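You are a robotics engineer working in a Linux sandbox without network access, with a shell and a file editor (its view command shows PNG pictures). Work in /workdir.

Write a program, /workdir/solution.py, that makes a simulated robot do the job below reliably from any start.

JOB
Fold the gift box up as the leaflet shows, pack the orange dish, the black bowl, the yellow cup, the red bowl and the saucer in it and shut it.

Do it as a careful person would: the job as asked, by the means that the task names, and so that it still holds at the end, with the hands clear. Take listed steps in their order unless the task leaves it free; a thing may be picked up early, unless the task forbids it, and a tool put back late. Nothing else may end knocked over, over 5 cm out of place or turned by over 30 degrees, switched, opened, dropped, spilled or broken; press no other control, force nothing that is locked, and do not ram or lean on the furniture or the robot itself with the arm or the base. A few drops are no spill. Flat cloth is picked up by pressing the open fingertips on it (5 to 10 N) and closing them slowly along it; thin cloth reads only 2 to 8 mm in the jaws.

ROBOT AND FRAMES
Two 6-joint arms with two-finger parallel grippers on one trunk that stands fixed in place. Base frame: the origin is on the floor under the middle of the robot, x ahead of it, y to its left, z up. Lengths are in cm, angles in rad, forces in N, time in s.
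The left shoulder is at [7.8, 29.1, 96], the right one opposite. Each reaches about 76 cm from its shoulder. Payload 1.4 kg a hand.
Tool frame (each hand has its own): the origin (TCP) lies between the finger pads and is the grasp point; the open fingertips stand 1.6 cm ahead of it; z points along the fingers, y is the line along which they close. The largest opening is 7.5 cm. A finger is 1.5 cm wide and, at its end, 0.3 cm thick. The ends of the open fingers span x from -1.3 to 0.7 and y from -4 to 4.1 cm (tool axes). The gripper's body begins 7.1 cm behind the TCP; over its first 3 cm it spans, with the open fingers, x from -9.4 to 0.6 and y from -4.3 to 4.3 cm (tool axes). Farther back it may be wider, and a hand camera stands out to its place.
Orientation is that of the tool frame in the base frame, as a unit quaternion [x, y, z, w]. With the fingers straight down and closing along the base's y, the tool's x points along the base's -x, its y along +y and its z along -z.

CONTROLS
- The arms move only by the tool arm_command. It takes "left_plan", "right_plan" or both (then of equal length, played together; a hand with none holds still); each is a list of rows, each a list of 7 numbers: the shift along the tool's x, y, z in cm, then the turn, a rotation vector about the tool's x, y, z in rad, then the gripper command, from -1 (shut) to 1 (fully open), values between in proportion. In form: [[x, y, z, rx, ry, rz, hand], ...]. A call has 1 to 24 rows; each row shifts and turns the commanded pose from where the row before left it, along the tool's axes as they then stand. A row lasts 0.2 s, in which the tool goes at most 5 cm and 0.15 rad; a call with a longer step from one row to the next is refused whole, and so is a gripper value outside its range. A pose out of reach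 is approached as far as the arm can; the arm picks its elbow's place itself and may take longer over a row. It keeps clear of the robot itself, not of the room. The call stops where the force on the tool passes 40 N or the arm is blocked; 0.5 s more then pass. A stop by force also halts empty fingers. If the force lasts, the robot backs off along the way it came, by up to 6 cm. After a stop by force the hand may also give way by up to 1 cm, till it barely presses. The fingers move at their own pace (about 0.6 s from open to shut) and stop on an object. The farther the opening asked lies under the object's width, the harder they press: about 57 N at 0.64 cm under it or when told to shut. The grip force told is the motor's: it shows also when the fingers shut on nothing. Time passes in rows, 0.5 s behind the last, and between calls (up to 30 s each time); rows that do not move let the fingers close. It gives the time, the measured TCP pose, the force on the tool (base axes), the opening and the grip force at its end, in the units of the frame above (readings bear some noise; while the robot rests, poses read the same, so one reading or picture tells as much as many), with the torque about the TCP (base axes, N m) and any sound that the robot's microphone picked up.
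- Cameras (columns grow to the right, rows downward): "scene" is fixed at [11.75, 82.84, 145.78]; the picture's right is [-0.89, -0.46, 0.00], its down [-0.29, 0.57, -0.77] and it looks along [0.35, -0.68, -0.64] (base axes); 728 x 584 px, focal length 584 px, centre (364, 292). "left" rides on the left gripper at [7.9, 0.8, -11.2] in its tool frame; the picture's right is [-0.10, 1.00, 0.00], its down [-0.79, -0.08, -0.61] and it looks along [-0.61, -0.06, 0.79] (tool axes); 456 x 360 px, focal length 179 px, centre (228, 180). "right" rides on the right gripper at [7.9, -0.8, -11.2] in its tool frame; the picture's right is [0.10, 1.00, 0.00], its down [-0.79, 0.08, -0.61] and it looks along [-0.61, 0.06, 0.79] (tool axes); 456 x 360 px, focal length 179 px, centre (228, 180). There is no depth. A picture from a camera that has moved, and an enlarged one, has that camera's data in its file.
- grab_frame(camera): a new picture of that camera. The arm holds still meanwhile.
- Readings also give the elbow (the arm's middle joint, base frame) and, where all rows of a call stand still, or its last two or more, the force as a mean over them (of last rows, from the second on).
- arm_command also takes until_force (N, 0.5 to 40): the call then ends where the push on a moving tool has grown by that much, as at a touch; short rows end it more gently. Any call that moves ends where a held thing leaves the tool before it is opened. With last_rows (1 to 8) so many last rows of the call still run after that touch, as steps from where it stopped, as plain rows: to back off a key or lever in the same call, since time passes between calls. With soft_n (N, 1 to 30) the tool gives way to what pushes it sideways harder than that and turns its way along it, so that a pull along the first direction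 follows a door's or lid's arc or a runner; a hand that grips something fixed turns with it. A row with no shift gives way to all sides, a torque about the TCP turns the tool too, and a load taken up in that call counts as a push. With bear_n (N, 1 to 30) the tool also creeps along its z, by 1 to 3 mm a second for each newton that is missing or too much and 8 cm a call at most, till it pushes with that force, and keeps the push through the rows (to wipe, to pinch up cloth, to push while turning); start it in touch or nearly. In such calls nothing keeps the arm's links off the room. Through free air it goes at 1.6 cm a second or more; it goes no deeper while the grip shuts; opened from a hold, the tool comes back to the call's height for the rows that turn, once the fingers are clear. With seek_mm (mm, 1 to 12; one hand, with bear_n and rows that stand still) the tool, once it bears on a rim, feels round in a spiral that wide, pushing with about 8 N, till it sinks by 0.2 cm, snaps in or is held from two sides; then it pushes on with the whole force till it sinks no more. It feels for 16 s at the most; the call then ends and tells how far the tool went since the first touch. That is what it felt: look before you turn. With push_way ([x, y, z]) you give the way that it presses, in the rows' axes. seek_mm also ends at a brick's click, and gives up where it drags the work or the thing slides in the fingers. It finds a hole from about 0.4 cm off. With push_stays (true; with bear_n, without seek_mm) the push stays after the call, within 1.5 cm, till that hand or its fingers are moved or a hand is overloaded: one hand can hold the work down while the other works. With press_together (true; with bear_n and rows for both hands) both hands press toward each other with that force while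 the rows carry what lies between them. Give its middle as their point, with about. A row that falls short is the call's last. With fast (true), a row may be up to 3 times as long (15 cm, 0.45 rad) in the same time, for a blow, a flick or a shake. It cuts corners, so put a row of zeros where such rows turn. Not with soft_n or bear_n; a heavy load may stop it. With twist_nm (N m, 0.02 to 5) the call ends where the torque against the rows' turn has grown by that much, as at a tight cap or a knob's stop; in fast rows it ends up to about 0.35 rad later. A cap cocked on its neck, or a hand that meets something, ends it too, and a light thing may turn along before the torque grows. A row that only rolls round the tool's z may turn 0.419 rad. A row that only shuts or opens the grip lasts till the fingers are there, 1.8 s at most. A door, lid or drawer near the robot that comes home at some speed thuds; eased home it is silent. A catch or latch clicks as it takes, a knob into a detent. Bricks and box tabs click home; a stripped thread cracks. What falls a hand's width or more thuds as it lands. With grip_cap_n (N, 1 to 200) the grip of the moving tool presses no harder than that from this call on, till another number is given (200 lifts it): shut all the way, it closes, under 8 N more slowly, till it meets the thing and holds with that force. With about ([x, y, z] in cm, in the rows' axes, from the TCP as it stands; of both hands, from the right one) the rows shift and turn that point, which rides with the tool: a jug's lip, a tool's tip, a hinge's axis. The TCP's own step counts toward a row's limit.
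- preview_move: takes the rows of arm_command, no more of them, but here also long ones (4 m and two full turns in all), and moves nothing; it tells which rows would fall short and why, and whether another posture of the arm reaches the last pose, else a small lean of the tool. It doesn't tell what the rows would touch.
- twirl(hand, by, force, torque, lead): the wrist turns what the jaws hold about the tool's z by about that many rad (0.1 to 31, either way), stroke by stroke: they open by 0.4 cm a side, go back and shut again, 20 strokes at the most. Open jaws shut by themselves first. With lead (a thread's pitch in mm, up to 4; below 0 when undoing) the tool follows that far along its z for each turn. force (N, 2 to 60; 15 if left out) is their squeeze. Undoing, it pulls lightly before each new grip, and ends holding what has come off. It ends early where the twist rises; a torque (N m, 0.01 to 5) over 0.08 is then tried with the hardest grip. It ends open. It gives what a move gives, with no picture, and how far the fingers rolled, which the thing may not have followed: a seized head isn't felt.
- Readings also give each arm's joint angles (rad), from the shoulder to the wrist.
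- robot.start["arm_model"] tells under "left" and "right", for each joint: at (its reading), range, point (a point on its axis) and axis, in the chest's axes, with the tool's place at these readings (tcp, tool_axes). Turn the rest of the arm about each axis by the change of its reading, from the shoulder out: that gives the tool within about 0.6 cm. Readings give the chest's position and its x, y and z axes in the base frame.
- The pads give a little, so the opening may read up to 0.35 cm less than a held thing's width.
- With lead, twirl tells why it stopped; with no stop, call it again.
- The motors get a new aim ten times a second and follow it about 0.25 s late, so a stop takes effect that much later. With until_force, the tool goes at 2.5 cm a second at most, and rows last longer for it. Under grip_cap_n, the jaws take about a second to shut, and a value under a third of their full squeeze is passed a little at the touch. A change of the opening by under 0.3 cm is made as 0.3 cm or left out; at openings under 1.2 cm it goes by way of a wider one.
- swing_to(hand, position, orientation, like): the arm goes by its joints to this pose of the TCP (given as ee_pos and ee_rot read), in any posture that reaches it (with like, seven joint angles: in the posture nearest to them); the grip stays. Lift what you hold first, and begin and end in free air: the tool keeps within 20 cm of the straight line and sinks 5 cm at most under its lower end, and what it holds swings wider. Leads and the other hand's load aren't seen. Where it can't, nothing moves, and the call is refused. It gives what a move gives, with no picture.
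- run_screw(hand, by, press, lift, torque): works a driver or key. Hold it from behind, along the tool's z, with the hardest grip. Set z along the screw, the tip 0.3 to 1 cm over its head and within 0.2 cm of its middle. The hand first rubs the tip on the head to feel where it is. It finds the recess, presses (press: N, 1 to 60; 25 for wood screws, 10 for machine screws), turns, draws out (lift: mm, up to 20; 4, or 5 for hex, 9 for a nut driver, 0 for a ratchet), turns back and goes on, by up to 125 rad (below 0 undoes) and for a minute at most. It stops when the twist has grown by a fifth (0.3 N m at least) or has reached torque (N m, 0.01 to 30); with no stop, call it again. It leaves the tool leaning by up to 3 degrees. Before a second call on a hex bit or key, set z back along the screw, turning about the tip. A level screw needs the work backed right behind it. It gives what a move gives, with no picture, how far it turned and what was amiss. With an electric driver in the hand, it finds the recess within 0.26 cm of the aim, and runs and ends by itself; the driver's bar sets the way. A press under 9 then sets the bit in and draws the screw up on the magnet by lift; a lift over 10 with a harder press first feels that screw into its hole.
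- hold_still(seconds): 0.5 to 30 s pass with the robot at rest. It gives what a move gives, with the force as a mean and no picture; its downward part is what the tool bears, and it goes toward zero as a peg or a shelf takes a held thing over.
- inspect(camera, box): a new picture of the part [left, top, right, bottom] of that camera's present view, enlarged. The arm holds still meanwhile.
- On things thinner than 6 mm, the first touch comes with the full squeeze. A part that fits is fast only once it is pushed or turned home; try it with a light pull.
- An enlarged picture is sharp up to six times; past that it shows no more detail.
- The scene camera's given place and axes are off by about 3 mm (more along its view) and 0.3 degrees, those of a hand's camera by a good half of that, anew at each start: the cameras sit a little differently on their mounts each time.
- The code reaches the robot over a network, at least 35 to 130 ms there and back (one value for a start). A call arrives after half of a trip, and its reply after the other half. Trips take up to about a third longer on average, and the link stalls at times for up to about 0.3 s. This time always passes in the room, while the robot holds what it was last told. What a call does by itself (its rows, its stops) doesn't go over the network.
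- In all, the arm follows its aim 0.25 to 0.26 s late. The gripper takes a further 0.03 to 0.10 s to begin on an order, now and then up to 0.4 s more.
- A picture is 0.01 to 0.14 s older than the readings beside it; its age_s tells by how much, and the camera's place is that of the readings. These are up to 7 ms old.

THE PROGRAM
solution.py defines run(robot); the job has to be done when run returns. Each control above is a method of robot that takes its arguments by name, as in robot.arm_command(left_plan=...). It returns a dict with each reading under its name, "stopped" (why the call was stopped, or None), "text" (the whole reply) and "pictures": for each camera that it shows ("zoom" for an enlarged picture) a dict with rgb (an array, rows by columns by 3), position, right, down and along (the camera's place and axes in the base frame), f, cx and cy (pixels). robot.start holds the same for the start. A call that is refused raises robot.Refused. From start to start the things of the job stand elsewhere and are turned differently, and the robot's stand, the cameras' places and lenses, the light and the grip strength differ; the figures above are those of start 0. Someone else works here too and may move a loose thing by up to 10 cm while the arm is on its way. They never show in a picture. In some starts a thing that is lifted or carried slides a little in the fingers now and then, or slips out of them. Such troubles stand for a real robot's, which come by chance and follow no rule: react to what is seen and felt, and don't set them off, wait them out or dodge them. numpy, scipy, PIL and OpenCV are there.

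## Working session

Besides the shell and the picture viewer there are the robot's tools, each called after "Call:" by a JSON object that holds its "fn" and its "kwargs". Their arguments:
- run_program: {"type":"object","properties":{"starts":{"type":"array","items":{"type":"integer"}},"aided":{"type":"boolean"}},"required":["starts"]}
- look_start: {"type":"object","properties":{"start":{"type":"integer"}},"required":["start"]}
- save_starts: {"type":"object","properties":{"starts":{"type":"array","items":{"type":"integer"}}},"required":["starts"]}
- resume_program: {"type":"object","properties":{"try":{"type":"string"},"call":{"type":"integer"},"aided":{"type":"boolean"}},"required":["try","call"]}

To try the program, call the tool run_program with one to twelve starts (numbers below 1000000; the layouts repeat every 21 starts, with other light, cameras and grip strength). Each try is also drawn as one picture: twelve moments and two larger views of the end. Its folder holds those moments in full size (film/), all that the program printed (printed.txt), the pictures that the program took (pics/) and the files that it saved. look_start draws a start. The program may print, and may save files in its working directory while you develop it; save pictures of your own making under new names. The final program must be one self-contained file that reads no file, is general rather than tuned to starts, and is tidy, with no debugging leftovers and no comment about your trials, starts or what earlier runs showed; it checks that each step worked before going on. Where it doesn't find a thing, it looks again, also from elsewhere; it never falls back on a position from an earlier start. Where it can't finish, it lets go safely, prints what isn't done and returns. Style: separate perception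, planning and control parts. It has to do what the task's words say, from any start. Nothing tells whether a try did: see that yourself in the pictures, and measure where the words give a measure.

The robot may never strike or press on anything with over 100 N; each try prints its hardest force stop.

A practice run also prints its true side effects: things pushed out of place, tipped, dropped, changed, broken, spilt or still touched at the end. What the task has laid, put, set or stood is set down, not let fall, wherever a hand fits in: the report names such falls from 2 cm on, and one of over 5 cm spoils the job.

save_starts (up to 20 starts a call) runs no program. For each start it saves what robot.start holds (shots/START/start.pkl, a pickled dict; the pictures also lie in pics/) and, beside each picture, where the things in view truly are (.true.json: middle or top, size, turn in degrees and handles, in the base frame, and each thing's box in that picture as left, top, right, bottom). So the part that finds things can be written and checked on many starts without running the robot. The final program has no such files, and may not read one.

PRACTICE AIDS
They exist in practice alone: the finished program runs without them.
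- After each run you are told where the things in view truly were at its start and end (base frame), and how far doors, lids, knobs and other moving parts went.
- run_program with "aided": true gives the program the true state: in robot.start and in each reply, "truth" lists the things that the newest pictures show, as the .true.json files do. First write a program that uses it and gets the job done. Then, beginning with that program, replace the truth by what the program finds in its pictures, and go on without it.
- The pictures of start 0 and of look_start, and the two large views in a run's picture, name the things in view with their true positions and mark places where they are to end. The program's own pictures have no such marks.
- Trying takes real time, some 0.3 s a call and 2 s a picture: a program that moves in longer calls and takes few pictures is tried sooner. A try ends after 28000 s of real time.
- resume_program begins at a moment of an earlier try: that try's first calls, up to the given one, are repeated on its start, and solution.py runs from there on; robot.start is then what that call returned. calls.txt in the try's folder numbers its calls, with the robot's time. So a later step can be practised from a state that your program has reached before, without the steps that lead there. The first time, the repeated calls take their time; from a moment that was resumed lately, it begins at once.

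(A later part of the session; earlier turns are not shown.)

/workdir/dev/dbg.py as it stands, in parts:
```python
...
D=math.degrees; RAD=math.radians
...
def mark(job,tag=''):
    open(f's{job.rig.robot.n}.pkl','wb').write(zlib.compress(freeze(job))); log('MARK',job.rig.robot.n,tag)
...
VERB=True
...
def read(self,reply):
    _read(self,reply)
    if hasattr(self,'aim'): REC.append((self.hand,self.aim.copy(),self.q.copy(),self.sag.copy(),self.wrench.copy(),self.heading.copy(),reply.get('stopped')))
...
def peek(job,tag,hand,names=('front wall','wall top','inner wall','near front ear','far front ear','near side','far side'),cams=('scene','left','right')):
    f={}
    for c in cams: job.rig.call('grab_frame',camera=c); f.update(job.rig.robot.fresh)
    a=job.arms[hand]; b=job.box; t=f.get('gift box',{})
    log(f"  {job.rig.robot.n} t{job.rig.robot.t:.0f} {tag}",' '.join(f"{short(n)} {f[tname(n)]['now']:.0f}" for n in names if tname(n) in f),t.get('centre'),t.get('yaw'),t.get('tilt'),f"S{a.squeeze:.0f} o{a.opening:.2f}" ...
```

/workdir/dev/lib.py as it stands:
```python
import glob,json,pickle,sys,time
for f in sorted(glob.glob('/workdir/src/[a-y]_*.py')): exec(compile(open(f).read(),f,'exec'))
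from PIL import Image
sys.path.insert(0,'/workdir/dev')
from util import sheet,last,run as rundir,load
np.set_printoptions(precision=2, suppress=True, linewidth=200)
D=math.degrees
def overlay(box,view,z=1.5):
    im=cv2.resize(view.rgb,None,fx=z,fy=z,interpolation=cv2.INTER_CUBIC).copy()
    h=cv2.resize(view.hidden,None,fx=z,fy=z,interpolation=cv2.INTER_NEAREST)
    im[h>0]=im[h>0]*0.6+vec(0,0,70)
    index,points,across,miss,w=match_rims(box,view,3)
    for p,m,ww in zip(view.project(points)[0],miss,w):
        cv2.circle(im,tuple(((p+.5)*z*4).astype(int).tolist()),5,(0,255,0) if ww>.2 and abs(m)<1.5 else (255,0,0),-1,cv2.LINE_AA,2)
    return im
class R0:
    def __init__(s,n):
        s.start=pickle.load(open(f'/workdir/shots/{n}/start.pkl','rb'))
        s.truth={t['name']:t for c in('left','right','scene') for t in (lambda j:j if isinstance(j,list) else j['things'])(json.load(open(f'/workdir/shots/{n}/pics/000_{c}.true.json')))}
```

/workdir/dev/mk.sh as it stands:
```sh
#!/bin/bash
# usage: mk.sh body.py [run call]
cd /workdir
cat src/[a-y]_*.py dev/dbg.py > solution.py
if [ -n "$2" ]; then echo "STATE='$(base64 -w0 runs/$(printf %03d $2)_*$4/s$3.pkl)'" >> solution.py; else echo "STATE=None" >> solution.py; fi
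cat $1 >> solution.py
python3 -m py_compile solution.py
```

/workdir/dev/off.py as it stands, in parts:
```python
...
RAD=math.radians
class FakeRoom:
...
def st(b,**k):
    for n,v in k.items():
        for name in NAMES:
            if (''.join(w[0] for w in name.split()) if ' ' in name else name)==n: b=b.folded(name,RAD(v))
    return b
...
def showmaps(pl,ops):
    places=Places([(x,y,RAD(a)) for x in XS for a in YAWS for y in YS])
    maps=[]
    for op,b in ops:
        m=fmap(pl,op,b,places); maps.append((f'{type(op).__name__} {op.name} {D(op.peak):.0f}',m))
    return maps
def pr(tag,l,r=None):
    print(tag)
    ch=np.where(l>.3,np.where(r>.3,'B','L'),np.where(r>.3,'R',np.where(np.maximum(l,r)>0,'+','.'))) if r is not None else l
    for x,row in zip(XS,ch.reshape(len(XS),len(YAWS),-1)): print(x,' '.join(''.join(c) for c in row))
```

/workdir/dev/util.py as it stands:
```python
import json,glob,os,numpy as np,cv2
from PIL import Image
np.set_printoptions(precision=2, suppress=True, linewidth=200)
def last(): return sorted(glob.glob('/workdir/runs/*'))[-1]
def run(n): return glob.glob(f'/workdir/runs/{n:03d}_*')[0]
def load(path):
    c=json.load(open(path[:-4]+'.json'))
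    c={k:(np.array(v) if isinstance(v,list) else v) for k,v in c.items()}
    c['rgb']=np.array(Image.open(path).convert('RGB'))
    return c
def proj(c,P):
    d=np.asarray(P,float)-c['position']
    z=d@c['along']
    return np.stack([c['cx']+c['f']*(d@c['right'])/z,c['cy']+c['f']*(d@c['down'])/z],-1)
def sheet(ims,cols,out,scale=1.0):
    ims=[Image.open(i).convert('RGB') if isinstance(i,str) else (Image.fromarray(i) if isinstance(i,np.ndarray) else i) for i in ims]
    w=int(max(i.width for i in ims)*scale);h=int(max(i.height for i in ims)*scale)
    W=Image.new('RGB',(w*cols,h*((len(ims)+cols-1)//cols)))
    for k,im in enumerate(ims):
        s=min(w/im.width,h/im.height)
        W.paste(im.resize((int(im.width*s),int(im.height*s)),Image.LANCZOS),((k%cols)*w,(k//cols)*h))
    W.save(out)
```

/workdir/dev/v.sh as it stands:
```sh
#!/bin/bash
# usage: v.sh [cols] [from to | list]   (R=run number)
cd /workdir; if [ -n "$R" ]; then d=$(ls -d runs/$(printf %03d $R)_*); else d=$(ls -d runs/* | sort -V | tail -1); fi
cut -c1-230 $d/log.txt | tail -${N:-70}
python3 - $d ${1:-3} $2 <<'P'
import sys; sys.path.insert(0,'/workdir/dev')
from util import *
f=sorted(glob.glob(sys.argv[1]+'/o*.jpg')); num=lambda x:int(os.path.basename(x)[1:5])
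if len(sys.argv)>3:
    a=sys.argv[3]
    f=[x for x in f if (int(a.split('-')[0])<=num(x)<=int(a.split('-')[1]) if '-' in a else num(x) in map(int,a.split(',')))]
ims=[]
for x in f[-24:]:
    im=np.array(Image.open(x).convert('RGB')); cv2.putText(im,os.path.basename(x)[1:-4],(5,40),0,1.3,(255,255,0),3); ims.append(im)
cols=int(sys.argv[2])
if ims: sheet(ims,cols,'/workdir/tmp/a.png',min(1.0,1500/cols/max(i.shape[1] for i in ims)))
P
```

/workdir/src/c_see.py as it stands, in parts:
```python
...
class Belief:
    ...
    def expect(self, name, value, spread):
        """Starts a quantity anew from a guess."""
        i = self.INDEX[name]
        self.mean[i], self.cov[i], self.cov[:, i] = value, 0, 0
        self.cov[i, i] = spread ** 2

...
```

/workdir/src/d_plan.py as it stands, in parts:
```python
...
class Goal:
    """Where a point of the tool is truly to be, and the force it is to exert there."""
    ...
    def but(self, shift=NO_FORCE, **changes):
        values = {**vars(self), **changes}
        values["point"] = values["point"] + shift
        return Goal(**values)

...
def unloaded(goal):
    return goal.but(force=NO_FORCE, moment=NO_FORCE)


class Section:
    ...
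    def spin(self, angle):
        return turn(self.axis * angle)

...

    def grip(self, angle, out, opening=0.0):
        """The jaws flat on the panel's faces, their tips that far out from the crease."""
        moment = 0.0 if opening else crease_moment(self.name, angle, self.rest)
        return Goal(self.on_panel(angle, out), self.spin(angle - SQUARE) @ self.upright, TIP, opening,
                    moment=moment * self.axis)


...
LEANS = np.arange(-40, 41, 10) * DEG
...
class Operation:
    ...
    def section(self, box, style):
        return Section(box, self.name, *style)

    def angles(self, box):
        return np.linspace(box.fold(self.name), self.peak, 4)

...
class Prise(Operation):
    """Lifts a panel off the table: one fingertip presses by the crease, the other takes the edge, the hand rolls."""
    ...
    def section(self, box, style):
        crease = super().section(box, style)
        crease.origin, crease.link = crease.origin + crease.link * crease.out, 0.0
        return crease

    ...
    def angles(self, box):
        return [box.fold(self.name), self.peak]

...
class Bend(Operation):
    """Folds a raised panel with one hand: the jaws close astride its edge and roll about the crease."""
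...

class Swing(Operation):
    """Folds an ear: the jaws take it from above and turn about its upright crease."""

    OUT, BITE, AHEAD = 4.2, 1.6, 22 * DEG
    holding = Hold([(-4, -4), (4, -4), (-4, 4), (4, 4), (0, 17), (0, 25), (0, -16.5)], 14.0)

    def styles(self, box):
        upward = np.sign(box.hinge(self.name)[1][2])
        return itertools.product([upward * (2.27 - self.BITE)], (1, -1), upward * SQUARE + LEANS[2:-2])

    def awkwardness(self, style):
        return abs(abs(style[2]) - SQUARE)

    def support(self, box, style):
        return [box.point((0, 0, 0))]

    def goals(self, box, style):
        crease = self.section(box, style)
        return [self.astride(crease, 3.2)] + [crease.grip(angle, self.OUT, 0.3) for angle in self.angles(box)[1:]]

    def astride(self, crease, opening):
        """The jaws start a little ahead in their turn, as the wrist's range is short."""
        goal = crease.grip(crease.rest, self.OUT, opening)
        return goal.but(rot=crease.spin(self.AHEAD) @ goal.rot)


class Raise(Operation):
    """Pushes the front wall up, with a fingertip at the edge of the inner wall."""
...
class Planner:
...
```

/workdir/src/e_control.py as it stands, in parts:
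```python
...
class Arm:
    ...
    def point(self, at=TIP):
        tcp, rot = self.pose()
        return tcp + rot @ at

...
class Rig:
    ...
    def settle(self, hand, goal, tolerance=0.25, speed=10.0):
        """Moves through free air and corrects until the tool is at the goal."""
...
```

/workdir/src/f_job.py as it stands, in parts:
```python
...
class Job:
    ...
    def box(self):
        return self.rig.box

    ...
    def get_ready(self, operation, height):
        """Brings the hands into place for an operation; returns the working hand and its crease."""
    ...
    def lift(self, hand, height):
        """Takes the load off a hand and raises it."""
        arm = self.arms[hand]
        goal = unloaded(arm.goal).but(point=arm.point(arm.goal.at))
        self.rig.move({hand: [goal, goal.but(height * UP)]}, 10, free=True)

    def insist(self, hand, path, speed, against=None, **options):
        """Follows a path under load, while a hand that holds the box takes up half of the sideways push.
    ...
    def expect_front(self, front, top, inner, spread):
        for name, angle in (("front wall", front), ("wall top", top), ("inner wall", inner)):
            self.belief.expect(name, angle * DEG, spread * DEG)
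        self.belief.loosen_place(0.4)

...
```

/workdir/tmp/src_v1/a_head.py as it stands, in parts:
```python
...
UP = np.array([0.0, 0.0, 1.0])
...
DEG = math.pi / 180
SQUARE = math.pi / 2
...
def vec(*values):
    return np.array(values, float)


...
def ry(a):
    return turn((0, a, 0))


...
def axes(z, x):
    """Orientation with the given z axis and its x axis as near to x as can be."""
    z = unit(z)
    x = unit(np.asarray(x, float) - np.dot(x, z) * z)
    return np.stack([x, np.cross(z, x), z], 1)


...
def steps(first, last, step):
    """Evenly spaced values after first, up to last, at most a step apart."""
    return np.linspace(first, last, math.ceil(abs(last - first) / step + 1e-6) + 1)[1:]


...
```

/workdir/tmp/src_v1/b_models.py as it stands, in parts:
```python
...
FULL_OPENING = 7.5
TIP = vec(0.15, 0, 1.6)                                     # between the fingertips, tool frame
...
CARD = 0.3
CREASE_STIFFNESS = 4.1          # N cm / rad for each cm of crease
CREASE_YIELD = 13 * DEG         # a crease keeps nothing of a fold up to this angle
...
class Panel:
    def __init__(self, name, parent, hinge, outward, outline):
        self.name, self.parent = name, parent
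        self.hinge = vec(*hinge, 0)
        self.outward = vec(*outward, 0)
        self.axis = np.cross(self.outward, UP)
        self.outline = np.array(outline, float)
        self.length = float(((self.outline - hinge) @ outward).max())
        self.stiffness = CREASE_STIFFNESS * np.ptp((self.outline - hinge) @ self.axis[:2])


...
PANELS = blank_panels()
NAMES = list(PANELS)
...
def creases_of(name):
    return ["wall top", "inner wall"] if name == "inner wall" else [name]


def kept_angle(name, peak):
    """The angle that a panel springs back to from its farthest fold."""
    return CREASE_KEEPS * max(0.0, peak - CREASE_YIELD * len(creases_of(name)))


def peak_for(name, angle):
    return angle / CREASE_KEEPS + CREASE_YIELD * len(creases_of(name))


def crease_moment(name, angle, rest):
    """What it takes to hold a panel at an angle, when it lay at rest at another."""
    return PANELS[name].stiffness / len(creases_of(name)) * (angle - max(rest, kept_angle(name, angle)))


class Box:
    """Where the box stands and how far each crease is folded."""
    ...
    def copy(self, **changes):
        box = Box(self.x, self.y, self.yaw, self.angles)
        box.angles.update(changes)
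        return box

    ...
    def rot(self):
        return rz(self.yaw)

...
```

Call:
{"fn": "resume_program", "kwargs": {"try": "038_start10", "call": 120, "aided": true}}

```text
start 10: the program ran to its end; ended at 392 s after 80 calls; force stops 0; side effects: none; picture: runs/045_start10/film.png
truly, at the start (base frame, cm): gift box middle [40.1, -16.2, 74.1], turned 5.0 degrees; orange dish middle [41.8, -42.2, 74.9], turned -41.0 degrees; gift box inside top [40.1, -16.0, 74.3], turned 5.0 degrees; black bowl middle [30.1, -39.9, 75.0], turned -173.0 degrees; yellow cup middle [54.6, -53.0, 75.1], turned 9.0 degrees; red bowl middle [59.4, 13.5, 75.0], turned -95.0 degrees; saucer middle [48.7, 35.3, 74.8], turned -85.0 degrees; gift box lid flap middle [37.4, 15.9, 74.1], turned to 0.0 degrees (shut 90.0, open 0.0); gift box left front ear middle [30.4, -28.3, 74.1], turned to -0.0 degrees (shut 90.0, open 0.0); gift box left lid wing middle [28.6, 5.2, 74.1], turned to 0.0 degrees (shut 90.0, open 0.0); gift box lid middle [38.3, 5.7, 74.1], turned to 0.0 degrees (shut 90.0, open 0.0); gift box inner wall middle [41.5, -33.1, 74.1], turned to -0.0 degrees (shut 90.0, open 0.0); gift box right lid wing middle [47.9, 6.8, 74.1], turned to 0.0 degrees (shut 90.0, open 0.0); gift box wall top middle [41.3, -30.3, 74.1], turned to -0.0 degrees (shut 90.0, open 0.0); gift box front wall middle [41.0, -27.4, 74.1], turned to -0.0 degrees (shut 90.0, open 0.0)
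truly, at the end (base frame, cm): gift box middle [40.9, -13.0, 74.2], turned 19.0 degrees; orange dish middle [41.8, -42.2, 74.9], turned -41.0 degrees; gift box inside top [40.9, -12.9, 74.3], turned 19.0 degrees; black bowl middle [30.1, -39.9, 75.0], turned -173.0 degrees; yellow cup middle [54.6, -53.0, 75.1], turned 9.0 degrees; red bowl middle [59.4, 13.5, 75.0], turned -95.0 degrees; saucer middle [48.7, 35.3, 74.8], turned -85.0 degrees; gift box inner wall middle [44.0, -22.1, 80.2], turned to 43.3 degrees (shut 90.0, open 0.0); gift box wall top middle [44.7, -24.2, 78.5], turned to 51.3 degrees (shut 90.0, open 0.0); gift box front wall middle [44.2, -22.8, 76.2], turned to 51.9 degrees (shut 90.0, open 0.0); gift box right front ear middle [48.7, -19.4, 76.9], turned to 86.4 degrees (shut 90.0, open 0.0); gift box left front ear middle [38.2, -22.9, 77.2], turned to 86.5 degrees (shut 90.0, open 0.0); gift box lid middle [33.9, 7.7, 74.1], turned to 0.0 degrees (shut 90.0, open 0.0); gift box back wall middle [37.3, -2.4, 74.2], turned to -0.1 degrees (shut 90.0, open 0.0); gift box left back ear middle [32.7, -6.9, 77.2], turned to 86.5 degrees (shut 90.0, open 0.0); gift box right back ear middle [45.8, 0.3, 76.7], turned to -12.0 degrees (shut 90.0, open 0.0)
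truly, parts that move: gift box lid flap turns from 90 (shut) to 0 (open) degrees: 0 at the start, 0 to 0.1 on the way, 0.1 at the end; gift box left front ear turns from 90 (shut) to 0 (open) degrees: -0 at the start, -0 to 114.6 on the way, 86.5 at the end; gift box left lid wing turns from 90 (shut) to 0 (open) degrees: 0 at the start, 0 to 0.2 on the way, 0.2 at the end; gift box lid turns from 90 (shut) to 0 (open) degrees: 0 at the start, -0.9 to 0.7 on the way, 0 at the end; gift box inner wall turns from 90 (shut) to 0 (open) degrees: -0 at the start, -0 to 79.8 on the way, 43.3 at the end; gift box right lid wing turns from 90 (shut) to 0 (open) degrees: 0 at the start, 0 to 1.2 on the way, 1.2 at the end; gift box wall top turns from 90 (shut) to 0 (open) degrees: -0 at the start, -0.2 to 93.9 on the way, 51.3 at the end; gift box front wall turns from 90 (shut) to 0 (open) degrees: -0 at the start, -0 to 91 on the way, 51.9 at the end
```

```bash
cd /workdir && dev/v.sh 4
```

```text
 choose Raise inner wall ('right', [1.5, 1.0, 0.0], (array([3.5, 4. ]), array([ -0., -22.,   0.]), 180)) 0.9s
123 t294 look sh0.98/161/2 box 40.9,-12.9,18/40.9,-13.0,19 iw 16 ns 79/77 nfe 86/86 nbe 88/87 fs 84/85 ffe 87/86 fbe -12/-12
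129 t302 look sh0.95/161/8 box 40.9,-12.9,19/40.9,-13.0,19 iw 16/16 ns 79/77 nfe 86 nbe 87/87 fs 84/85 ffe 87/86 fbe -12/-12
  134 t311 raised fw 89 wt 7 iw 28 nfe 89 ffe 89 fs 85 [40.8, -12.9, 74.1] 19.0 0 S41 o0.00 [-1.8 -7.1  8.1] [-1.5 -7.8  7.9] [ 0.  2. -2.]
137 t319 look sh0.95/124/1 box 40.7,-13.0,18/40.8,-12.9,18 fw 48/49 wt 4±4/1 iw 21±5/19 ns 79/77 nfe 86 nbe 87/87 fs 84/85 ffe 87/86 fbe -12/-12
MARK 138 raised
 choose Break inner wall ('right', [1.5, 1.0, 0.17], None) 0.1s
141 t329 look sh0.96/235/2 box 40.7,-13.0,18/40.8,-12.9,18 fw 48/49 wt 3±4/1 iw 20±4/19 ns 79/77 nfe 86/86 nbe 87/87 fs 84/85 ffe 87/86 fbe -12
  145 t332 astride fw 49 wt 1 iw 19 nfe 86 ffe 86 ns 77 fs 85 [40.8, -12.9, 74.1] 18.0 0 S0 o2.19 [ -1.8 -12.3   5.5] [ -1.8 -12.3   5.4] [0. 0. 0.]
  148 t333 deep fw 49 wt 1 iw 19 nfe 86 ffe 86 ns 77 fs 85 [40.8, -12.9, 74.1] 18.0 0 S0 o1.29 [ -1.3 -11.9   4.1] [ -1.5 -11.8   4. ] [-0.  0.  0.]
  151 t334 shut fw 47 wt 6 iw 20 nfe 86 ffe 86 ns 77 fs 85 [40.8, -12.9, 74.2] 19.0 0 S56 o0.26 [ -1.4 -12.    4. ] [ -1.5 -11.8   4. ] [ 0.  0. -0.]
  154 t337 rolled fw 45 wt 34 iw 21 nfe 86 ffe 86 ns 77 fs 85 [40.8, -13.0, 74.2] 19.0 0 S56 o0.24 [ -1.3 -12.    3.9] [ -1.5 -11.8   4. ] [-0. -0. -4.]
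  157 t339 rolled fw 40 wt 62 iw 21 nfe 86 ffe 86 ns 77 fs 85 [40.9, -12.8, 74.1] 18.0 0 S56 o0.26 [ -1.4 -11.9   3.5] [ -1.5 -11.9   3.9] [-1. -0. -3.]
  160 t340 rolled fw 30 wt 84 iw 21 nfe 86 ffe 86 ns 77 fs 85 [40.9, -12.8, 74.2] 18.0 0 S56 o0.26 [ -1.4 -12.2   2.8] [ -1.5 -12.4   3.4] [-1. -0. -2.]
  164 t350 free fw 48 wt 48 iw 15 nfe 86 ffe 86 ns 77 fs 85 [40.9, -13.1, 74.1] 19.0 0 S0 o2.36 [-2.8 -9.5 10.3] [-2.7 -9.3 10.4] [0. 0. 0.]
165 t350 look sh0.93/137/1 box 40.7,-13.1,18/40.9,-13.1,19 fw 49±2/48 wt 46±6/48 iw 19±6/15 ns 79/77 nfe 86/86 nbe 87/87 fs 84/85 ffe 87/86 fbe -12
   CHEAT ['inner wall'] True
MARK 165 broken
 choose Tuck inner wall ('right', [0.0, 1.0, 0.0], (array([ 0, 17]), array([0., 0., 0.]), 180)) 1.1s
168 t360 look sh0.94/171/2 box 40.9,-13.0,19/40.9,-13.1,19 fw 48 wt 48 iw 15 ns 77/77 nfe 86 nbe 87/87 fs 84/85 ffe 86 fbe -12/-12
173 t367 look sh0.97/219/6 box 40.9,-13.0,19/40.9,-13.0,19 fw 48/48 wt 48/48 iw 15/15 ns 77 nfe 86 nbe 87/87 fs 84 ffe 86 fbe -12/-12
  177 t372 150 fw 72 wt 57 iw 21 nfe 86 ffe 87 [40.9, -13.0, 74.2] 19.0 0 S0 o5.58 [-0.2 -7.   7. ] [-0.  -7.8  7.1] [-0.  1. -1.]
  180 t374 180 fw 88 wt 60 iw 25 nfe 110 ffe 92 [40.9, -13.0, 74.1] 19.0 0 S1 o4.73 [-0.2 -5.   5.8] [-0.  -5.8  5.7] [-0.  1. -2.]
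  183 t376 205 fw 91 wt 64 iw 29 nfe 115 ffe 100 [40.9, -13.0, 74.1] 19.0 0 S2 o3.67 [-0.2 -5.2  5.2] [ 0.  -5.5  4.3] [ 0.  3. -6.]
  186 t379 235 fw 91 wt 63 iw 50 nfe 109 ffe 95 [40.9, -13.0, 74.1] 19.0 0 S15 o2.91 [-0.2 -5.8  4.4] [-0.  -6.2  2.9] [  1.   3. -13.]
  189 t381 255 fw 89 wt 94 iw 65 nfe 90 ffe 90 [40.9, -13.0, 74.1] 19.0 0 S2 o1.75 [-0.2 -7.   3.1] [ 0.  -7.1  2.5] [ 0.  1. -8.]
  192 t383 270 fw 90 wt 86 iw 78 nfe 90 ffe 90 [40.9, -13.0, 74.1] 19.0 0 S34 o1.48 [-0.2 -7.5  3. ] [-0.  -7.8  2.4] [ 0. -0. -9.]
  195 t385 pinch fw 90 wt 84 iw 80 nfe 90 ffe 90 [40.9, -13.0, 74.1] 19.0 0 S56 o1.45 [-0.2 -7.4  3. ] [-0.  -7.8  2.4] [  0.  -1. -10.]
MARK 195 pinched
  198 t390 free fw 52 wt 51 iw 43 nfe 86 ffe 86 [40.9, -13.0, 74.2] 19.0 0 S0 o2.65 [ 0.1 -7.8  9.2] [-0.  -7.8  9.4] [-0. -0.  0.]
199 t390 look sh0.95/124/3 box 40.9,-13.1,19/40.9,-13.0,19 fw 94/52 wt 90±3/51 iw 90±3/43 ns 77 nfe 86/86 nbe 87 fs 84 ffe 86/86 fbe -12/-12
   CHEAT ['front wall', 'inner wall'] True
MARK 200 tucked
```

```bash
cd /workdir && cat > tmp/e22.py <<'P'
CHEAT=True; VERB=False
def main(job):
    hand='right'; arm=job.arms[hand]; box=job.box; holder=job.arms['left'].goal
    g=arm.goal
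    def at(z,opening,down):
        p=box.point((0,-8.82+opening,z))
        return g.but(point=p,at=TIP+np.sign(g.at[1]-TIP[1])*vec(0,opening/2,0),opening=opening,force=-down*UP)
    job.insist(hand,[at(3.0,1.9,3),at(2.0,2.15,4),at(1.0,2.4,4)],4,holder,dwell=2); peek(job,'deep',hand)
    for o in (2.0,1.6,1.2,0.8,0.0):
        job.insist(hand,[at(1.0,max(o,1.0),0).but(opening=o)],4,holder,dwell=3); peek(job,f'pinch {o}',hand,cams=('scene',hand))
    mark(job,'deep pinched')
    g=at(1.0,1.0,0)
    path=[g.but(opening=o) for o in steps(0.6,2.6,0.4)]
    job.insist(hand, path + [path[-1].but(8 * UP)], 7, holder); peek(job,'free',hand)
    mark(job,'free')
P
dev/mk.sh tmp/e22.py 45 195
```

```text
(no output)
```

Call:
{"fn": "resume_program", "kwargs": {"try": "045_start10", "call": 195, "aided": true}}

```text
start 10: the program ran to its end; ended at 401 s after 24 calls; force stops 0; side effects: market lid is still touched; picture: runs/046_start10/film.png
truly, at the start (base frame, cm): gift box middle [40.1, -16.2, 74.1], turned 5.0 degrees; orange dish middle [41.8, -42.2, 74.9], turned -41.0 degrees; gift box inside top [40.1, -16.0, 74.3], turned 5.0 degrees; black bowl middle [30.1, -39.9, 75.0], turned -173.0 degrees; yellow cup middle [54.6, -53.0, 75.1], turned 9.0 degrees; red bowl middle [59.4, 13.5, 75.0], turned -95.0 degrees; saucer middle [48.7, 35.3, 74.8], turned -85.0 degrees; gift box lid flap middle [37.4, 15.9, 74.1], turned to 0.0 degrees (shut 90.0, open 0.0); gift box left front ear middle [30.4, -28.3, 74.1], turned to -0.0 degrees (shut 90.0, open 0.0); gift box left lid wing middle [28.6, 5.2, 74.1], turned to 0.0 degrees (shut 90.0, open 0.0); gift box lid middle [38.3, 5.7, 74.1], turned to 0.0 degrees (shut 90.0, open 0.0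); gift box inner wall middle [41.5, -33.1, 74.1], turned to -0.0 degrees (shut 90.0, open 0.0); gift box right lid wing middle [47.9, 6.8, 74.1], turned to 0.0 degrees (shut 90.0, open 0.0); gift box wall top middle [41.3, -30.3, 74.1], turned to -0.0 degrees (shut 90.0, open 0.0); gift box front wall middle [41.0, -27.4, 74.1], turned to -0.0 degrees (shut 90.0, open 0.0)
truly, at the end (base frame, cm): gift box middle [40.9, -13.0, 74.2], turned 19.0 degrees; orange dish middle [41.8, -42.2, 74.9], turned -41.0 degrees; gift box inside top [40.8, -12.9, 74.3], turned 19.0 degrees; black bowl middle [30.1, -39.9, 75.0], turned -173.0 degrees; yellow cup middle [54.6, -53.0, 75.1], turned 9.0 degrees; red bowl middle [59.4, 13.5, 75.0], turned -95.0 degrees; saucer middle [48.7, 35.3, 74.8], turned -85.0 degrees; gift box lid middle [33.9, 7.7, 74.1], turned to 0.4 degrees (shut 90.0, open 0.0); gift box wall top middle [43.6, -20.9, 79.4], turned to 73.2 degrees (shut 90.0, open 0.0); gift box back wall middle [37.3, -2.4, 74.2], turned to -0.4 degrees (shut 90.0, open 0.0); gift box inner wall middle [43.4, -20.6, 76.9], turned to 105.7 degrees (shut 90.0, open 0.0); gift box front wall middle [43.7, -21.3, 76.7], turned to 89.7 degrees (shut 90.0, open 0.0); gift box right front ear middle [48.6, -19.2, 76.8], turned to 89.6 degrees (shut 90.0, open 0.0); gift box left front ear middle [38.6, -22.6, 76.8], turned to 89.6 degrees (shut 90.0, open 0.0); gift box left back ear middle [33.1, -6.7, 76.8], turned to 86.5 degrees (shut 90.0, open 0.0); gift box right back ear middle [45.7, 0.3, 76.7], turned to -11.9 degrees (shut 90.0, open 0.0)
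truly, parts that move: gift box lid flap turns from 90 (shut) to 0 (open) degrees: 0 at the start, 0 to 0.1 on the way, 0.1 at the end; gift box left front ear turns from 90 (shut) to 0 (open) degrees: -0 at the start, -0 to 114.6 on the way, 89.6 at the end; gift box left lid wing turns from 90 (shut) to 0 (open) degrees: 0 at the start, 0 to 0.2 on the way, 0.2 at the end; gift box lid turns from 90 (shut) to 0 (open) degrees: 0 at the start, -0.9 to 0.9 on the way, 0.4 at the end; gift box inner wall turns from 90 (shut) to 0 (open) degrees: -0 at the start, -0 to 108.9 on the way, 105.7 at the end; gift box right lid wing turns from 90 (shut) to 0 (open) degrees: 0 at the start, 0 to 1.2 on the way, 1.1 at the end; gift box wall top turns from 90 (shut) to 0 (open) degrees: -0 at the start, -0.2 to 93.9 on the way, 73.2 at the end; gift box front wall turns from 90 (shut) to 0 (open) degrees: -0 at the start, -0 to 91 on the way, 89.7 at the end
```

```bash
cd /workdir && dev/v.sh 4
```

```text
  199 t388 deep fw 89 wt 88 iw 75 nfe 90 ffe 90 [40.9, -13.0, 74.1] 19.0 0 S2 o2.41 [-0.2 -6.3  0.4] [ 0.  -6.4  1. ] [-0. -0. -1.]
  202 t389 pinch 2.0 fw 89 wt 79 iw 89 nfe 90 [40.9, -13.0, 74.3] 19.0 1 S6 o1.92 [-0.3 -6.7  0.8] [ 0.  -6.8  1. ] [ 0. -0.  1.]
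203 STOP stopped in row 3 (right hand): the held thing left the tool; the commanded 
  206 t393 pinch 1.6 fw 90 wt 70 iw 106 nfe 90 [40.9, -13.0, 74.2] 19.0 0 S0 o1.60 [ 0.1 -7.3  0.9] [ 0.  -7.2  1. ] [-0.  0.  1.]
  209 t394 pinch 1.2 fw 90 wt 70 iw 106 nfe 90 [40.9, -13.0, 74.2] 19.0 0 S3 o1.24 [ 0.1 -7.5  1.1] [-0.  -7.6  1. ] [ 0. -0. -2.]
  212 t396 pinch 0.8 fw 90 wt 72 iw 109 nfe 90 [40.9, -13.0, 74.3] 19.0 0 S12 o0.92 [ 0.1 -7.8  1.1] [ 0.  -7.8  1. ] [-0.  0. -2.]
  215 t397 pinch 0.0 fw 90 wt 71 iw 109 nfe 90 [40.9, -13.0, 74.3] 19.0 0 S56 o0.83 [ 0.1 -7.8  1.1] [ 0.  -7.8  1. ] [-0.  0. -2.]
MARK 215 deep pinched
  219 t401 free fw 90 wt 73 iw 106 nfe 90 ffe 90 [40.9, -13.0, 74.2] 19.0 0 S0 o2.64 [-0.1 -7.8  9. ] [ 0.  -7.8  9. ] [0. 0. 1.]
MARK 219 free
```

```bash
cd /workdir && cat > tmp/e23.py <<'P'
CHEAT=True; VERB=False
class Seat(Operation):
    touched=Raise.touched
    def __init__(s): super().__init__('inner wall',math.pi)
    def shapes(s,box): return [box]
    def support(s,box,style): return [box.point((style[0],-8,0))]
    def styles(s,box): return itertools.product((-4,0,4),(1,-1),LEANS[2:-2])
    def goals(s,box,style):
        along,flip,lean=style
        return [Goal(box.point((along,-8.15,5.4)),box.rot@ry(lean)@axes(-UP,(0,flip,0)),TIP,0.0,-20*UP)]
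def main(job):
    job.lift('left',8)
    job.expect_front(90,73,106,2)
    for n in('near side','far side','near front ear','far front ear'): job.belief.expect(n,RAD(88),.03)
    op=Seat()
    hand,style=job.get_ready(op,4)
    g=op.goals(job.box,style)[0]
    job.rig.settle(hand,unloaded(g).but(UP),0.2)
    for f in (4,8,12,16,20,25,30):
        job.insist(hand,[g.but(force=-f*UP)],4,dwell=1); peek(job,f'press {f}',hand,cams=('scene',hand))
    job.lift(hand,6); peek(job,'free',hand)
    mark(job,'seated')
P
dev/mk.sh tmp/e23.py 46 219
```

```text
(no output)
```

Call:
{"fn": "resume_program", "kwargs": {"try": "046_start10", "call": 219, "aided": true}}

```text
start 10: the program ran to its end; ended at 424 s after 32 calls; force stops 0; side effects: none; picture: runs/047_start10/film.png
truly, at the start (base frame, cm): gift box middle [40.1, -16.2, 74.1], turned 5.0 degrees; orange dish middle [41.8, -42.2, 74.9], turned -41.0 degrees; gift box inside top [40.1, -16.0, 74.3], turned 5.0 degrees; black bowl middle [30.1, -39.9, 75.0], turned -173.0 degrees; yellow cup middle [54.6, -53.0, 75.1], turned 9.0 degrees; red bowl middle [59.4, 13.5, 75.0], turned -95.0 degrees; saucer middle [48.7, 35.3, 74.8], turned -85.0 degrees; gift box lid flap middle [37.4, 15.9, 74.1], turned to 0.0 degrees (shut 90.0, open 0.0); gift box left front ear middle [30.4, -28.3, 74.1], turned to -0.0 degrees (shut 90.0, open 0.0); gift box left lid wing middle [28.6, 5.2, 74.1], turned to 0.0 degrees (shut 90.0, open 0.0); gift box lid middle [38.3, 5.7, 74.1], turned to 0.0 degrees (shut 90.0, open 0.0); gift box inner wall middle [41.5, -33.1, 74.1], turned to -0.0 degrees (shut 90.0, open 0.0); gift box right lid wing middle [47.9, 6.8, 74.1], turned to 0.0 degrees (shut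 90.0, open 0.0); gift box wall top middle [41.3, -30.3, 74.1], turned to -0.0 degrees (shut 90.0, open 0.0); gift box front wall middle [41.0, -27.4, 74.1], turned to -0.0 degrees (shut 90.0, open 0.0)
truly, at the end (base frame, cm): gift box middle [40.9, -13.0, 74.2], turned 19.0 degrees; orange dish middle [41.8, -42.2, 74.9], turned -41.0 degrees; gift box inside top [40.8, -12.9, 74.3], turned 19.0 degrees; black bowl middle [30.1, -39.9, 75.0], turned -173.0 degrees; yellow cup middle [54.6, -53.0, 75.1], turned 9.0 degrees; red bowl middle [59.4, 13.5, 75.0], turned -95.0 degrees; saucer middle [48.7, 35.3, 74.8], turned -85.0 degrees; gift box wall top middle [43.6, -20.9, 79.3], turned to 90.5 degrees (shut 90.0, open 0.0); gift box inner wall middle [43.4, -20.6, 76.7], turned to 88.7 degrees (shut 90.0, open 0.0); gift box front wall middle [43.7, -21.3, 76.7], turned to 89.4 degrees (shut 90.0, open 0.0); gift box left side middle [33.1, -15.7, 76.7], turned to 89.2 degrees (shut 90.0, open 0.0); gift box right side middle [48.6, -10.4, 76.7], turned to 89.3 degrees (shut 90.0, open 0.0); gift box left back ear middle [33.1, -6.7, 76.8], turned to 86.5 degrees (shut 90.0, open 0.0); gift box back wall middle [37.3, -2.4, 74.2], turned to -0.2 degrees (shut 90.0, open 0.0); gift box right back ear middle [45.6, 0.3, 76.7], turned to -11.9 degrees (shut 90.0, open 0.0); gift box leaflet middle [71.5, -15.9, 87.3], turned -96.0 degrees
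truly, parts that move: gift box lid flap turns from 90 (shut) to 0 (open) degrees: 0 at the start, 0 to 0 on the way, 0 at the end; gift box left front ear turns from 90 (shut) to 0 (open) degrees: -0 at the start, -0 to 90.1 on the way, 89.6 at the end; gift box left lid wing turns from 90 (shut) to 0 (open) degrees: 0 at the start, 0 to 0 on the way, 0 at the end; gift box lid turns from 90 (shut) to 0 (open) degrees: 0 at the start, -0.2 to 0.9 on the way, 0.3 at the end; gift box inner wall turns from 90 (shut) to 0 (open) degrees: -0 at the start, -0 to 108.9 on the way, 88.7 at the end; gift box right lid wing turns from 90 (shut) to 0 (open) degrees: 0 at the start, 0 to 1.2 on the way, 1.1 at the end; gift box wall top turns from 90 (shut) to 0 (open) degrees: -0 at the start, -0 to 90.5 on the way, 90.5 at the end; gift box front wall turns from 90 (shut) to 0 (open) degrees: -0 at the start, -0 to 89.9 on the way, 89.4 at the end
```

```bash
cd /workdir && dev/v.sh 4
```

```text
 choose Seat inner wall ('right', [0.0, 1.0, 0.0], None) 0.0s
223 t411 look sh0.97/95/1 box 40.8,-13.0,19/40.9,-13.0,19 fw 89/90 wt 73/73 iw 106/106 ns 86/88 nfe 88 nbe 87/86 fs 88/88 ffe 88 fbe -12/-12
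  229 t415 press 4 fw 90 wt 79 iw 100 ns 89 fs 89 [40.9, -13.0, 74.2] 19.0 0 S40 o0.00 [-0.2 -8.   5.3] [ 0.  -8.2  5.4] [ 0. -0. -3.]
  232 t416 press 8 fw 90 wt 80 iw 99 ns 89 fs 89 [40.9, -13.0, 74.2] 19.0 0 S39 o0.00 [-0.2 -8.1  5.2] [ 0.  -8.2  5.4] [-0. -0. -7.]
233 TXT heard: click, click
  235 t417 press 12 fw 90 wt 80 iw 99 ns 89 fs 89 [40.9, -13.0, 74.2] 19.0 0 S39 o0.00 [-0.1 -8.1  5.3] [ 0.  -8.2  5.4] [ -0.  -0. -11.]
  238 t418 press 16 fw 90 wt 81 iw 98 ns 89 fs 89 [40.9, -13.0, 74.2] 19.0 0 S40 o0.00 [-0.1 -8.2  5.3] [ 0.  -8.2  5.4] [  0.   0. -17.]
  241 t420 press 20 fw 90 wt 82 iw 97 ns 89 fs 89 [40.9, -13.0, 74.2] 19.0 0 S39 o0.00 [-0.1 -8.2  5.3] [ 0.  -8.2  5.4] [ -0.  -0. -19.]
  244 t421 press 25 fw 90 wt 90 iw 90 ns 89 fs 89 [40.9, -13.0, 74.2] 19.0 0 S40 o0.00 [-0.1 -8.1  5.2] [ 0.  -8.2  5.4] [ -0.  -0. -23.]
  247 t422 press 30 fw 90 wt 90 iw 89 ns 89 fs 89 [40.9, -13.0, 74.2] 19.0 0 S40 o0.00 [-0.4 -7.9  4.7] [ 0.  -8.2  5.4] [ -1.  -1. -28.]
  251 t424 free fw 89 wt 90 iw 89 ns 89 fs 89 [40.9, -13.0, 74.2] 19.0 0 S39 o0.00 [-0.4 -7.8 10.8] [-0.4 -7.9 10.7] [-0. -0.  0.]
MARK 251 seated
```

```bash
cd /workdir && cat > tmp/t6.py <<'P'
exec(open('/workdir/dev/off.py').read())
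pl=Planner(FakeRoom(23))
b=st(Box(0,0,0),ns=89,fs=89,nfe=90,ffe=90,nbe=86,fbe=-12,fw=90)
b=b.copy(**{'wall top':SQUARE,'inner wall':SQUARE})
b2=st(b,fbe=86)
ops=[(Swing('far back ear',RAD(147)),b),(Prise('near wing',RAD(42)),b2),(Prise('far wing',RAD(42)),b2),(Prise('flap',RAD(42)),b2),
(Bend('near wing',RAD(147)),st(b2,nw=17)),(Bend('far wing',RAD(147)),st(b2,nw=85,fw=17).copy(**{'front wall':SQUARE})),(Bend('flap',RAD(147)),st(b2,nw=85,fw=85,flap=17).copy(**{'front wall':SQUARE}))]
ops[4]=(ops[4][0],b2.copy(**{'near wing':RAD(17)}))
ops[5]=(ops[5][0],b2.copy(**{'near wing':RAD(85),'far wing':RAD(17)}))
ops[6]=(ops[6][0],b2.copy(**{'near wing':RAD(85),'far wing':RAD(85),'flap':RAD(17)}))
b2.angles['far wing']=0; b.angles['far wing']=0
for o in ops[:4]: o[1].angles['far wing']=0
print('cols yaw',YAWS,'y',YS)
for tag,m in showmaps(pl,ops): pr(tag,m['left'],m['right'])
P
python3 tmp/t6.py
```

```text
cols yaw (-30, -15, 0, 15, 30) y [ 12   8   4   0  -4  -8 -12 -16 -20 -24]
Swing far back ear 147
32 LLLLLL.... LLLLLLL..+ LLLLLLL++R LLLL++RRRR L+..RRRRRR
35 LLLLL..... LLLLLL...+ LLLLLLL+RR LLLLLRRRRR LL+.+RRRRR
38 LLL....... LLLLL....+ LLLLLL++RR LLLLL+RRRR LL+..RRRRR
41 L......... LLLL+....+ LLLLL..+RR LLLLLL+RRR LL+...RRRR
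44 .......... LL.......+ LLLL....+R LLLLL...RR LLL+...RRR
47 .......... .......... LLL....... LLL+.....R LLL+....RR
50 .......... .......... .......... LL........ LLL......R
53 .......... .......... .......... .......... L.........
Prise near wing 42
32 LLLLLRRRRR LLLLLBBBBB .......... .......... ..........
35 LLLL+.RRRR LLLLLLBBBB .......... .......... ..........
38 LLL+...RRR LLLL++RRRR LLLLLLBBBB .......... ..........
41 LL+.....RR LL+.....RR LLLLLLLBBB .......... ..........
44 +......... L+.......R LLLLLLLLBB LLLLLLLBBB ..........
47 .......... .......... +.++LLLLLB LLLLLLLLLB LLLLLLLLLR
50 .......... .......... .......... LLLLLLLLLL LLLLLLLLLL
53 .......... .......... .......... +LLLLLLLLL LLLLLLLLLL
Prise far wing 42
32 LLLLL.RRRR LLLLLLBBBB LLLLLLBBBB LLLLLBBBBB ..........
35 LLLL...RRR LLLLLLLBRR LLLLLLLBBB LLLLLLBBBB +++++++++.
38 LL+......R LLLLL+..+R LLLLLLLLBB LLLLLLLBBB LLLLLLBBBB
41 +......... LLL....... LLLLLLLLLB LLLLLLLLBB LLLLLLLBBB
44 .......... .......... LLLLLLLLL+ LLLLLLLLLB LLLLLLLBBB
47 .......... .......... ....++.... LLLLLLLLLL LLLLLLLLBB
50 .......... .......... .......... LLLLLLLLLL LLLLLLLLLL
53 .......... .......... .......... LLLLLLLLL+ LLLLLLLLLL
Prise flap 42
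32 LLLLLLLLLB LLLLLLLLBB LLLLLLLLLB LLLLLLLLLR ..........
35 LLLLLLLLLL LLLLLLLLBB LLLLLLLLBB LLLLLLLLLR ..........
38 LLLLLLLLLL LLLLLLLLLB LLLLLLLLBB LLLLLLLLBR ..........
41 LLLLLLLLLL LLLLLLLLLL LLLLLLLLBB LLLLLLLLBR LLLLLLLL.R
44 LLLLLLLLLL LLLLLLLLLL LLLLLLLLBB LLLLLLLBBB LLLLLLLLRR
47 LLLLLLLLLL LLLLLLLLLL LLLLLLLLBB LLLLLLLBBB LLLLLLLLRR
50 .LLLLLLL+. LLLLLLLLLL LLLLLLLLLB LLLLLLLBBB LLLLLLBBRR
53 .......... LLLLLLLLLL LLLLLLLLLL LLLLLLLBBR LLLLLBBBRR
Bend near wing 147
32 .......... .......... .......... .......... ..........
35 .......... .......... .......... .......... ..........
38 .......... .......... .......... .......... ..........
41 .......... .......... .......... .......... ..........
44 .......... .......... .......... .......... ..........
47 .......... .......... .......... .......... ..........
50 .......... .......... .......... .......... ..........
53 .......... .......... .......... .......... ..........
Bend far wing 147
32 LLLLLL.+++ LLLLLLLLLB .......... .......... ..........
35 LLLLL...++ LLLLLLLLL+ .....+LLL+ .......... ..........
38 +LL....... LLLLLLL+.+ LLLLLLLLL+ ...+LLLLLL ..........
41 +......... LLLL+..... LLLLLLLL++ .+LLLLLLLL ..........
44 .......... L+........ LLLLLLLL++ LLLLLLLLLR LLLLLLLLLL
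47 .......... .......... LLLLLLL++. LLLLLLLL+R LLLLLLLLBB
50 .......... .......... .......... LLLLLLL+++ LLLLLLLLLR
53 .......... .......... .......... LLLLL+++++ LLLLLLLL++
Bend flap 147
32 LLLLLLLLLB LLLLLLLLBB .......... .......... ..........
35 LLLLLLLLLL LLLLLLLLBB LLLLLLLRRR .......... ..........
38 LLLLLLLLLL LLLLLLLLLB LLLLLLLBRR .......... ..........
41 LLLLLLLLLL LLLLLLLLLR LLLLLLLLRR .......... ..........
44 LLLLLLLLL+ LLLLLLLLL+ LLLLLLLLRR LLLLL+RRRR ..........
47 LLLLLLLL+. LLLLLLLL+. LLLLLLLL+R LLLLLL+RRR ..........
50 ..++++.... LLLLLLLL+. LLLLLLL+.R LLLLLL+RRR LLL++RRRRR
53 .......... LLLLLLL+.. LLLLLLL+.. LLLLLL+RRR LLL++RRRRR
```

```bash
cd /workdir && python3 - <<'P'
s=open('src/d_plan.py').read()
s=s.replace('''    def grip(self, angle, out, opening=0.0):''','''    def clamp(self, angle, foot, roll, press, gap=0.0):
        """One fingertip on the card a foot inside the crease, the other finger holding the panel over at an angle."""
        low, slant = CARD / 2 + 0.25 * math.sin(roll), angle - roll
        if slant < SQUARE:
            width = self.length * math.cos(slant) + CARD / 2 + foot * math.cos(roll) - low * math.sin(roll)
        else:
            width = (CARD / 2 + foot * math.sin(angle) + low * math.cos(angle)) / math.sin(slant)
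        width = min(width + gap, FULL_OPENING)
        point = self.origin - foot * self.out + (low + self.corner) * self.up
        moment = crease_moment(self.name, angle, self.rest) * self.axis
        return Goal(point, self.spin(roll) @ self.upright, TIP - self.outer * width / 2, width, -press * UP, moment)

    def grip(self, angle, out, opening=0.0):''')
s=s.replace('''class Swing(Operation):''','''class Flatten(Operation):
    """Folds an upright panel far over, so that it stays upright: one fingertip presses inside it, and the jaws close."""

    PRESS = 17.0

    def styles(self, box):
        return itertools.product(self.places, (1, -1), LEANS[1:-1], vec(28, 36, 45) * DEG)

    def awkwardness(self, style):
        return abs(style[2]) + 0.02 * abs(style[0]) + 2 * (45 * DEG - style[3])

    def support(self, box, style):
        crease = self.section(box, style)
        return [crease.origin, crease.origin - self.foot(crease) * crease.out]

    def foot(self, crease):
        return (0.6 - crease.length * math.cos(self.peak - crease.roll)) / math.cos(crease.roll)

    def goal(self, crease, angle, gap=0.0):
        return crease.clamp(angle, self.foot(crease), crease.roll, self.PRESS, gap)

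    def goals(self, box, style):
        crease = self.section(box, style)
        first, *others = self.angles(box)
        return [self.goal(crease, first, 0.6)] + [self.goal(crease, angle) for angle in others]


class Swing(Operation):''')
open('src/d_plan.py','w').write(s)
s=open('src/b_models.py').read()
s=s.replace('''CREASE_STIFFNESS = 4.1          # N cm / rad for each cm of crease''','''CREASE_STRENGTH = 1.2           # N cm for each cm of a crease that yields''')
s=s.replace("self.stiffness = CREASE_STIFFNESS *","self.strength = CREASE_STRENGTH *")
s=s.replace('''    return PANELS[name].stiffness / len(creases_of(name)) * (angle - max(rest, kept_angle(name, angle)))''','''    return PANELS[name].strength * min(1.0, (angle - rest) / (peak_for(name, rest) - rest))''')
open('src/b_models.py','w').write(s)
P
cat > tmp/t6.py <<'P'
exec(open('/workdir/dev/off.py').read())
pl=Planner(FakeRoom(13))
b=Box(0,0,0).copy(**{n:SQUARE for n in NAMES[1:] if n not in('back wall','lid','flap','near wing','far wing')})
f=Box(0,0,0)
c=lambda b,**k:b.copy(**{n.replace('_',' '):RAD(v) for n,v in k.items()})
ops=[(Bend('near wing',RAD(115)),c(b,near_wing=17)),(Flatten('near wing',RAD(152)),c(b,near_wing=66)),(Flatten('far wing',RAD(152)),c(b,near_wing=90,far_wing=66)),(Flatten('flap',RAD(165)),c(b,near_wing=90,far_wing=90,flap=66)),
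(Flatten('near side',RAD(150)),c(f,near_side=66)),(Flatten('far side',RAD(150)),c(f,near_side=90,far_side=66))]
print('cols yaw',YAWS,'y',YS)
for tag,m in showmaps(pl,ops): pr(tag,m['left'],m['right'])
for op,bb in ops[1:]:
  for r in (28,45):
    cr=op.section(bb,(0,1,0,RAD(r))); print(op.name,r,round(op.foot(cr),2),[round(op.goal(cr,RAD(a)).opening,2) for a in(66,90,120,135,150,D(op.peak))])
P
python3 tmp/t6.py
```

```text
cols yaw (-30, -15, 0, 15, 30) y [ 12   8   4   0  -4  -8 -12 -16 -20 -24]
Bend near wing 115
32 LLLLBBBRRR LLLLBBBBBB .......... .......... ..........
35 LLLLLBRRRR LLLLLBBBBB LLLLBBBBBB .......... ..........
38 LLLLL+RRRR LLLLLLBBBB LLLLLBBBBB LLLLLLLLLL ..........
41 LLLL+..RRR LLLLLLLBBB LLLLLLBBBB LLLLLBBBBB ..........
44 LLL+.....R LLLL....RR LLLLLLLBBB LLLLLLBBBB LLLLLLBBBR
47 .++....... LLL......R LLLLLLLLBB LLLLLLLBBB LLLLLLBBBB
50 .+........ L+........ LLLLLLLLLL LLLLLLLLBB LLLLLLBBBB
53 .......... .......... ...++LLLL. LLLLLLLLLB LLLLLLLLBB
Flatten near wing 152
32 LLLLBBRRRR LLLLBBBBBB LLLLBBBBBB .......... ..........
35 LLLLLRRRRR LLLLLBBBBB LLLLBBBBBB LLLLBBBBBB ..........
38 LLLL+.RRRR LLLLLLBBBR LLLLLBBBBB LLLLLBBBBB ++LLLLLLLL
41 LLL....RRR LLLL++.RRR LLLLLLBBBB LLLLLBBBBB LLLLLBBBBB
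44 LL.......R LLL.....RR LLLLLLLBBB LLLLLLBBBB LLLLLBBBBB
47 .......... L......... LLLLLLLLLB LLLLLLLLBB LLLLLLBBBB
50 .......... .......... +..+LLLLL. LLLLLLLLLB LLLLLLLLBB
53 .......... .......... .......... LLLLLLLLLL LLLLLLLLLL
Flatten far wing 152
32 LLLBBBBBBB LLLBBBBBBB LLBBBBBBBB LLLLLLLLLL ..........
35 LLLBBBBBBB LLLBBBBBBB LLBBBBBBBB LLBBBBBBBB ..........
38 LLLLBBBBBB LLLBBBBBBB LLLBBBBBBB LLBBBBBBBB LBBBLLLLLL
41 LLLLLBBBBB LLLLBBBBBB LLLBBBBBBB LLBBBBBBBB LLBBBBBBBB
44 LLLLLBBBBB LLLLLBBBBB LLLLBBBBBB LLLBBBBBBB LLBBBBBBBB
47 LLLLLLLBRR LLLLLBBBBB LLLLBBBBBB LLLLBBBBBB LLBBBBBBBB
50 LLLLLLL+RR LLLLLLBBBB LLLLLBBBBB LLLLBBBBBB LLBBBBBBBB
53 LLLLL++..R LLLLLLLBBB LLLLLLLBBB LLLLLBBBBB LLLBBBBBBB
Flatten flap 165
32 LLLLBBBBBB LLLBBBBBBB .+++LLLLLL ......+LLL ..........
35 LLLLBBBBBB LLLBBBBBBB LLLLBBBBBB ......++LL ...++LLLLL
38 LLLLLBBBBB LLLLBBBBBB LLLBBBBBBB +LLLLLLLLL ...+LLLLL+
41 LLLLLBBBBB LLLLBBBBBB LLLBBBBBBB LLLLBBBBBB ++++LLLLL.
44 LLLLLLBBBB LLLLLBBBBB LLLLBBBBBB LLLBBBBBBB LLLLBBBBBR
47 LLLLLLLBBR LLLLLBBBBB LLLLBBBBBB LLLBBBBBBB LLBBBBBBBR
50 LLLLLLLLRR LLLLLLBBBR LLLLLBBBBB LLLLBBBBBR LLBBBBBBBR
53 LLLLLLL..R LLLLLLLBRR LLLLLLBBBR LLLLBBBBBR LLLBBBBBRR
Flatten near side 150
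32 BBBBBBBRRR BBBBBBBBBR BBBBBBBBBB BBBBBBBBBR BBBBBBBBBR
35 BBBBBBRRRR BBBBBBBBRR BBBBBBBBBR BBBBBBBBBB LBBBBBBBBB
38 BBBBRRRRRR BBBBBBBRRR BBBBBBBBBR BBBBBBBBBB LLLBBBBBBB
41 BBBRRRRRRR BBBBBBRRRR BBBBBBBBRR LBBBBBBBBR LLLLBBBBBB
44 BRRRRRRRRR BBBRRRRRRR BBBBBBBRRR LLLLBBBBBR LLLLLLBBBB
47 RRRRRRRRRR RRRRRRRRRR LLBBBRRRRR LLLLLLLLRR LLLLLLLBBR
50 RRRRRRRRRR .RRRRRRRRR LLL.RRRRR+ LLLLLL...+ LLLLLLLLRR
53 RRRRRRRRRR ..+RRRRRRR .......... LLLL+..... LLLLLLL..R
Flatten far side 150
32 BBBBBBBBBB BBBBBBBBBB BBBBBBBBBB BBBBBBBBBB BBBBBBBBBB
35 BBBBBBBBBB BBBBBBBBBB BBBBBBBBBB BBBBBBBBBB BBBBBBBBBB
38 BBBBBBBBBB BBBBBBBBBB BBBBBBBBBB BBBBBBBBBB BBBBBBBBBB
41 BBBBBBBBBR BBBBBBBBBB BBBBBBBBBB BBBBBBBBBB BBBBBBBBBB
44 BBBBBBBBBR BBBBBBBBBR BBBBBBBBBB BBBBBBBBBB BBBBBBBBBB
47 BBBBBBBBRR BBBBBBBBRR BBBBBBBBBR BBBBBBBBBR BBBBBBBBBR
50 BBBBBBBRRR BBBBBBBRRR BBBBBBBBBR BBBBBBBBBR BBBBBBBBBR
53 BBBBBRRRRR BBBBBBRRRR BBBBBBBRRR LBBBBBBBRR LLBBBBBBRR
near wing 28 3.4 [6.42, 5.05, 2.97, 2.48, 1.91, 1.82]
near wing 45 2.63 [5.79, 4.82, 2.89, 1.78, 1.22, 1.14]
far wing 28 3.4 [6.42, 5.05, 2.97, 2.48, 1.91, 1.82]
far wing 45 2.63 [5.79, 4.82, 2.89, 1.78, 1.22, 1.14]
flap 28 4.2 [7.08, 5.73, 3.66, 3.06, 2.38, 1.44]
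flap 45 3.85 [6.61, 5.65, 3.74, 2.64, 1.86, 0.96]
near side 28 3.75 [7.37, 5.74, 3.27, 2.73, 2.12, 2.12]
near side 45 2.72 [6.62, 5.46, 3.17, 1.84, 1.27, 1.27]
far side 28 3.75 [7.37, 5.74, 3.27, 2.73, 2.12, 2.12]
far side 45 2.72 [6.62, 5.46, 3.17, 1.84, 1.27, 1.27]
```

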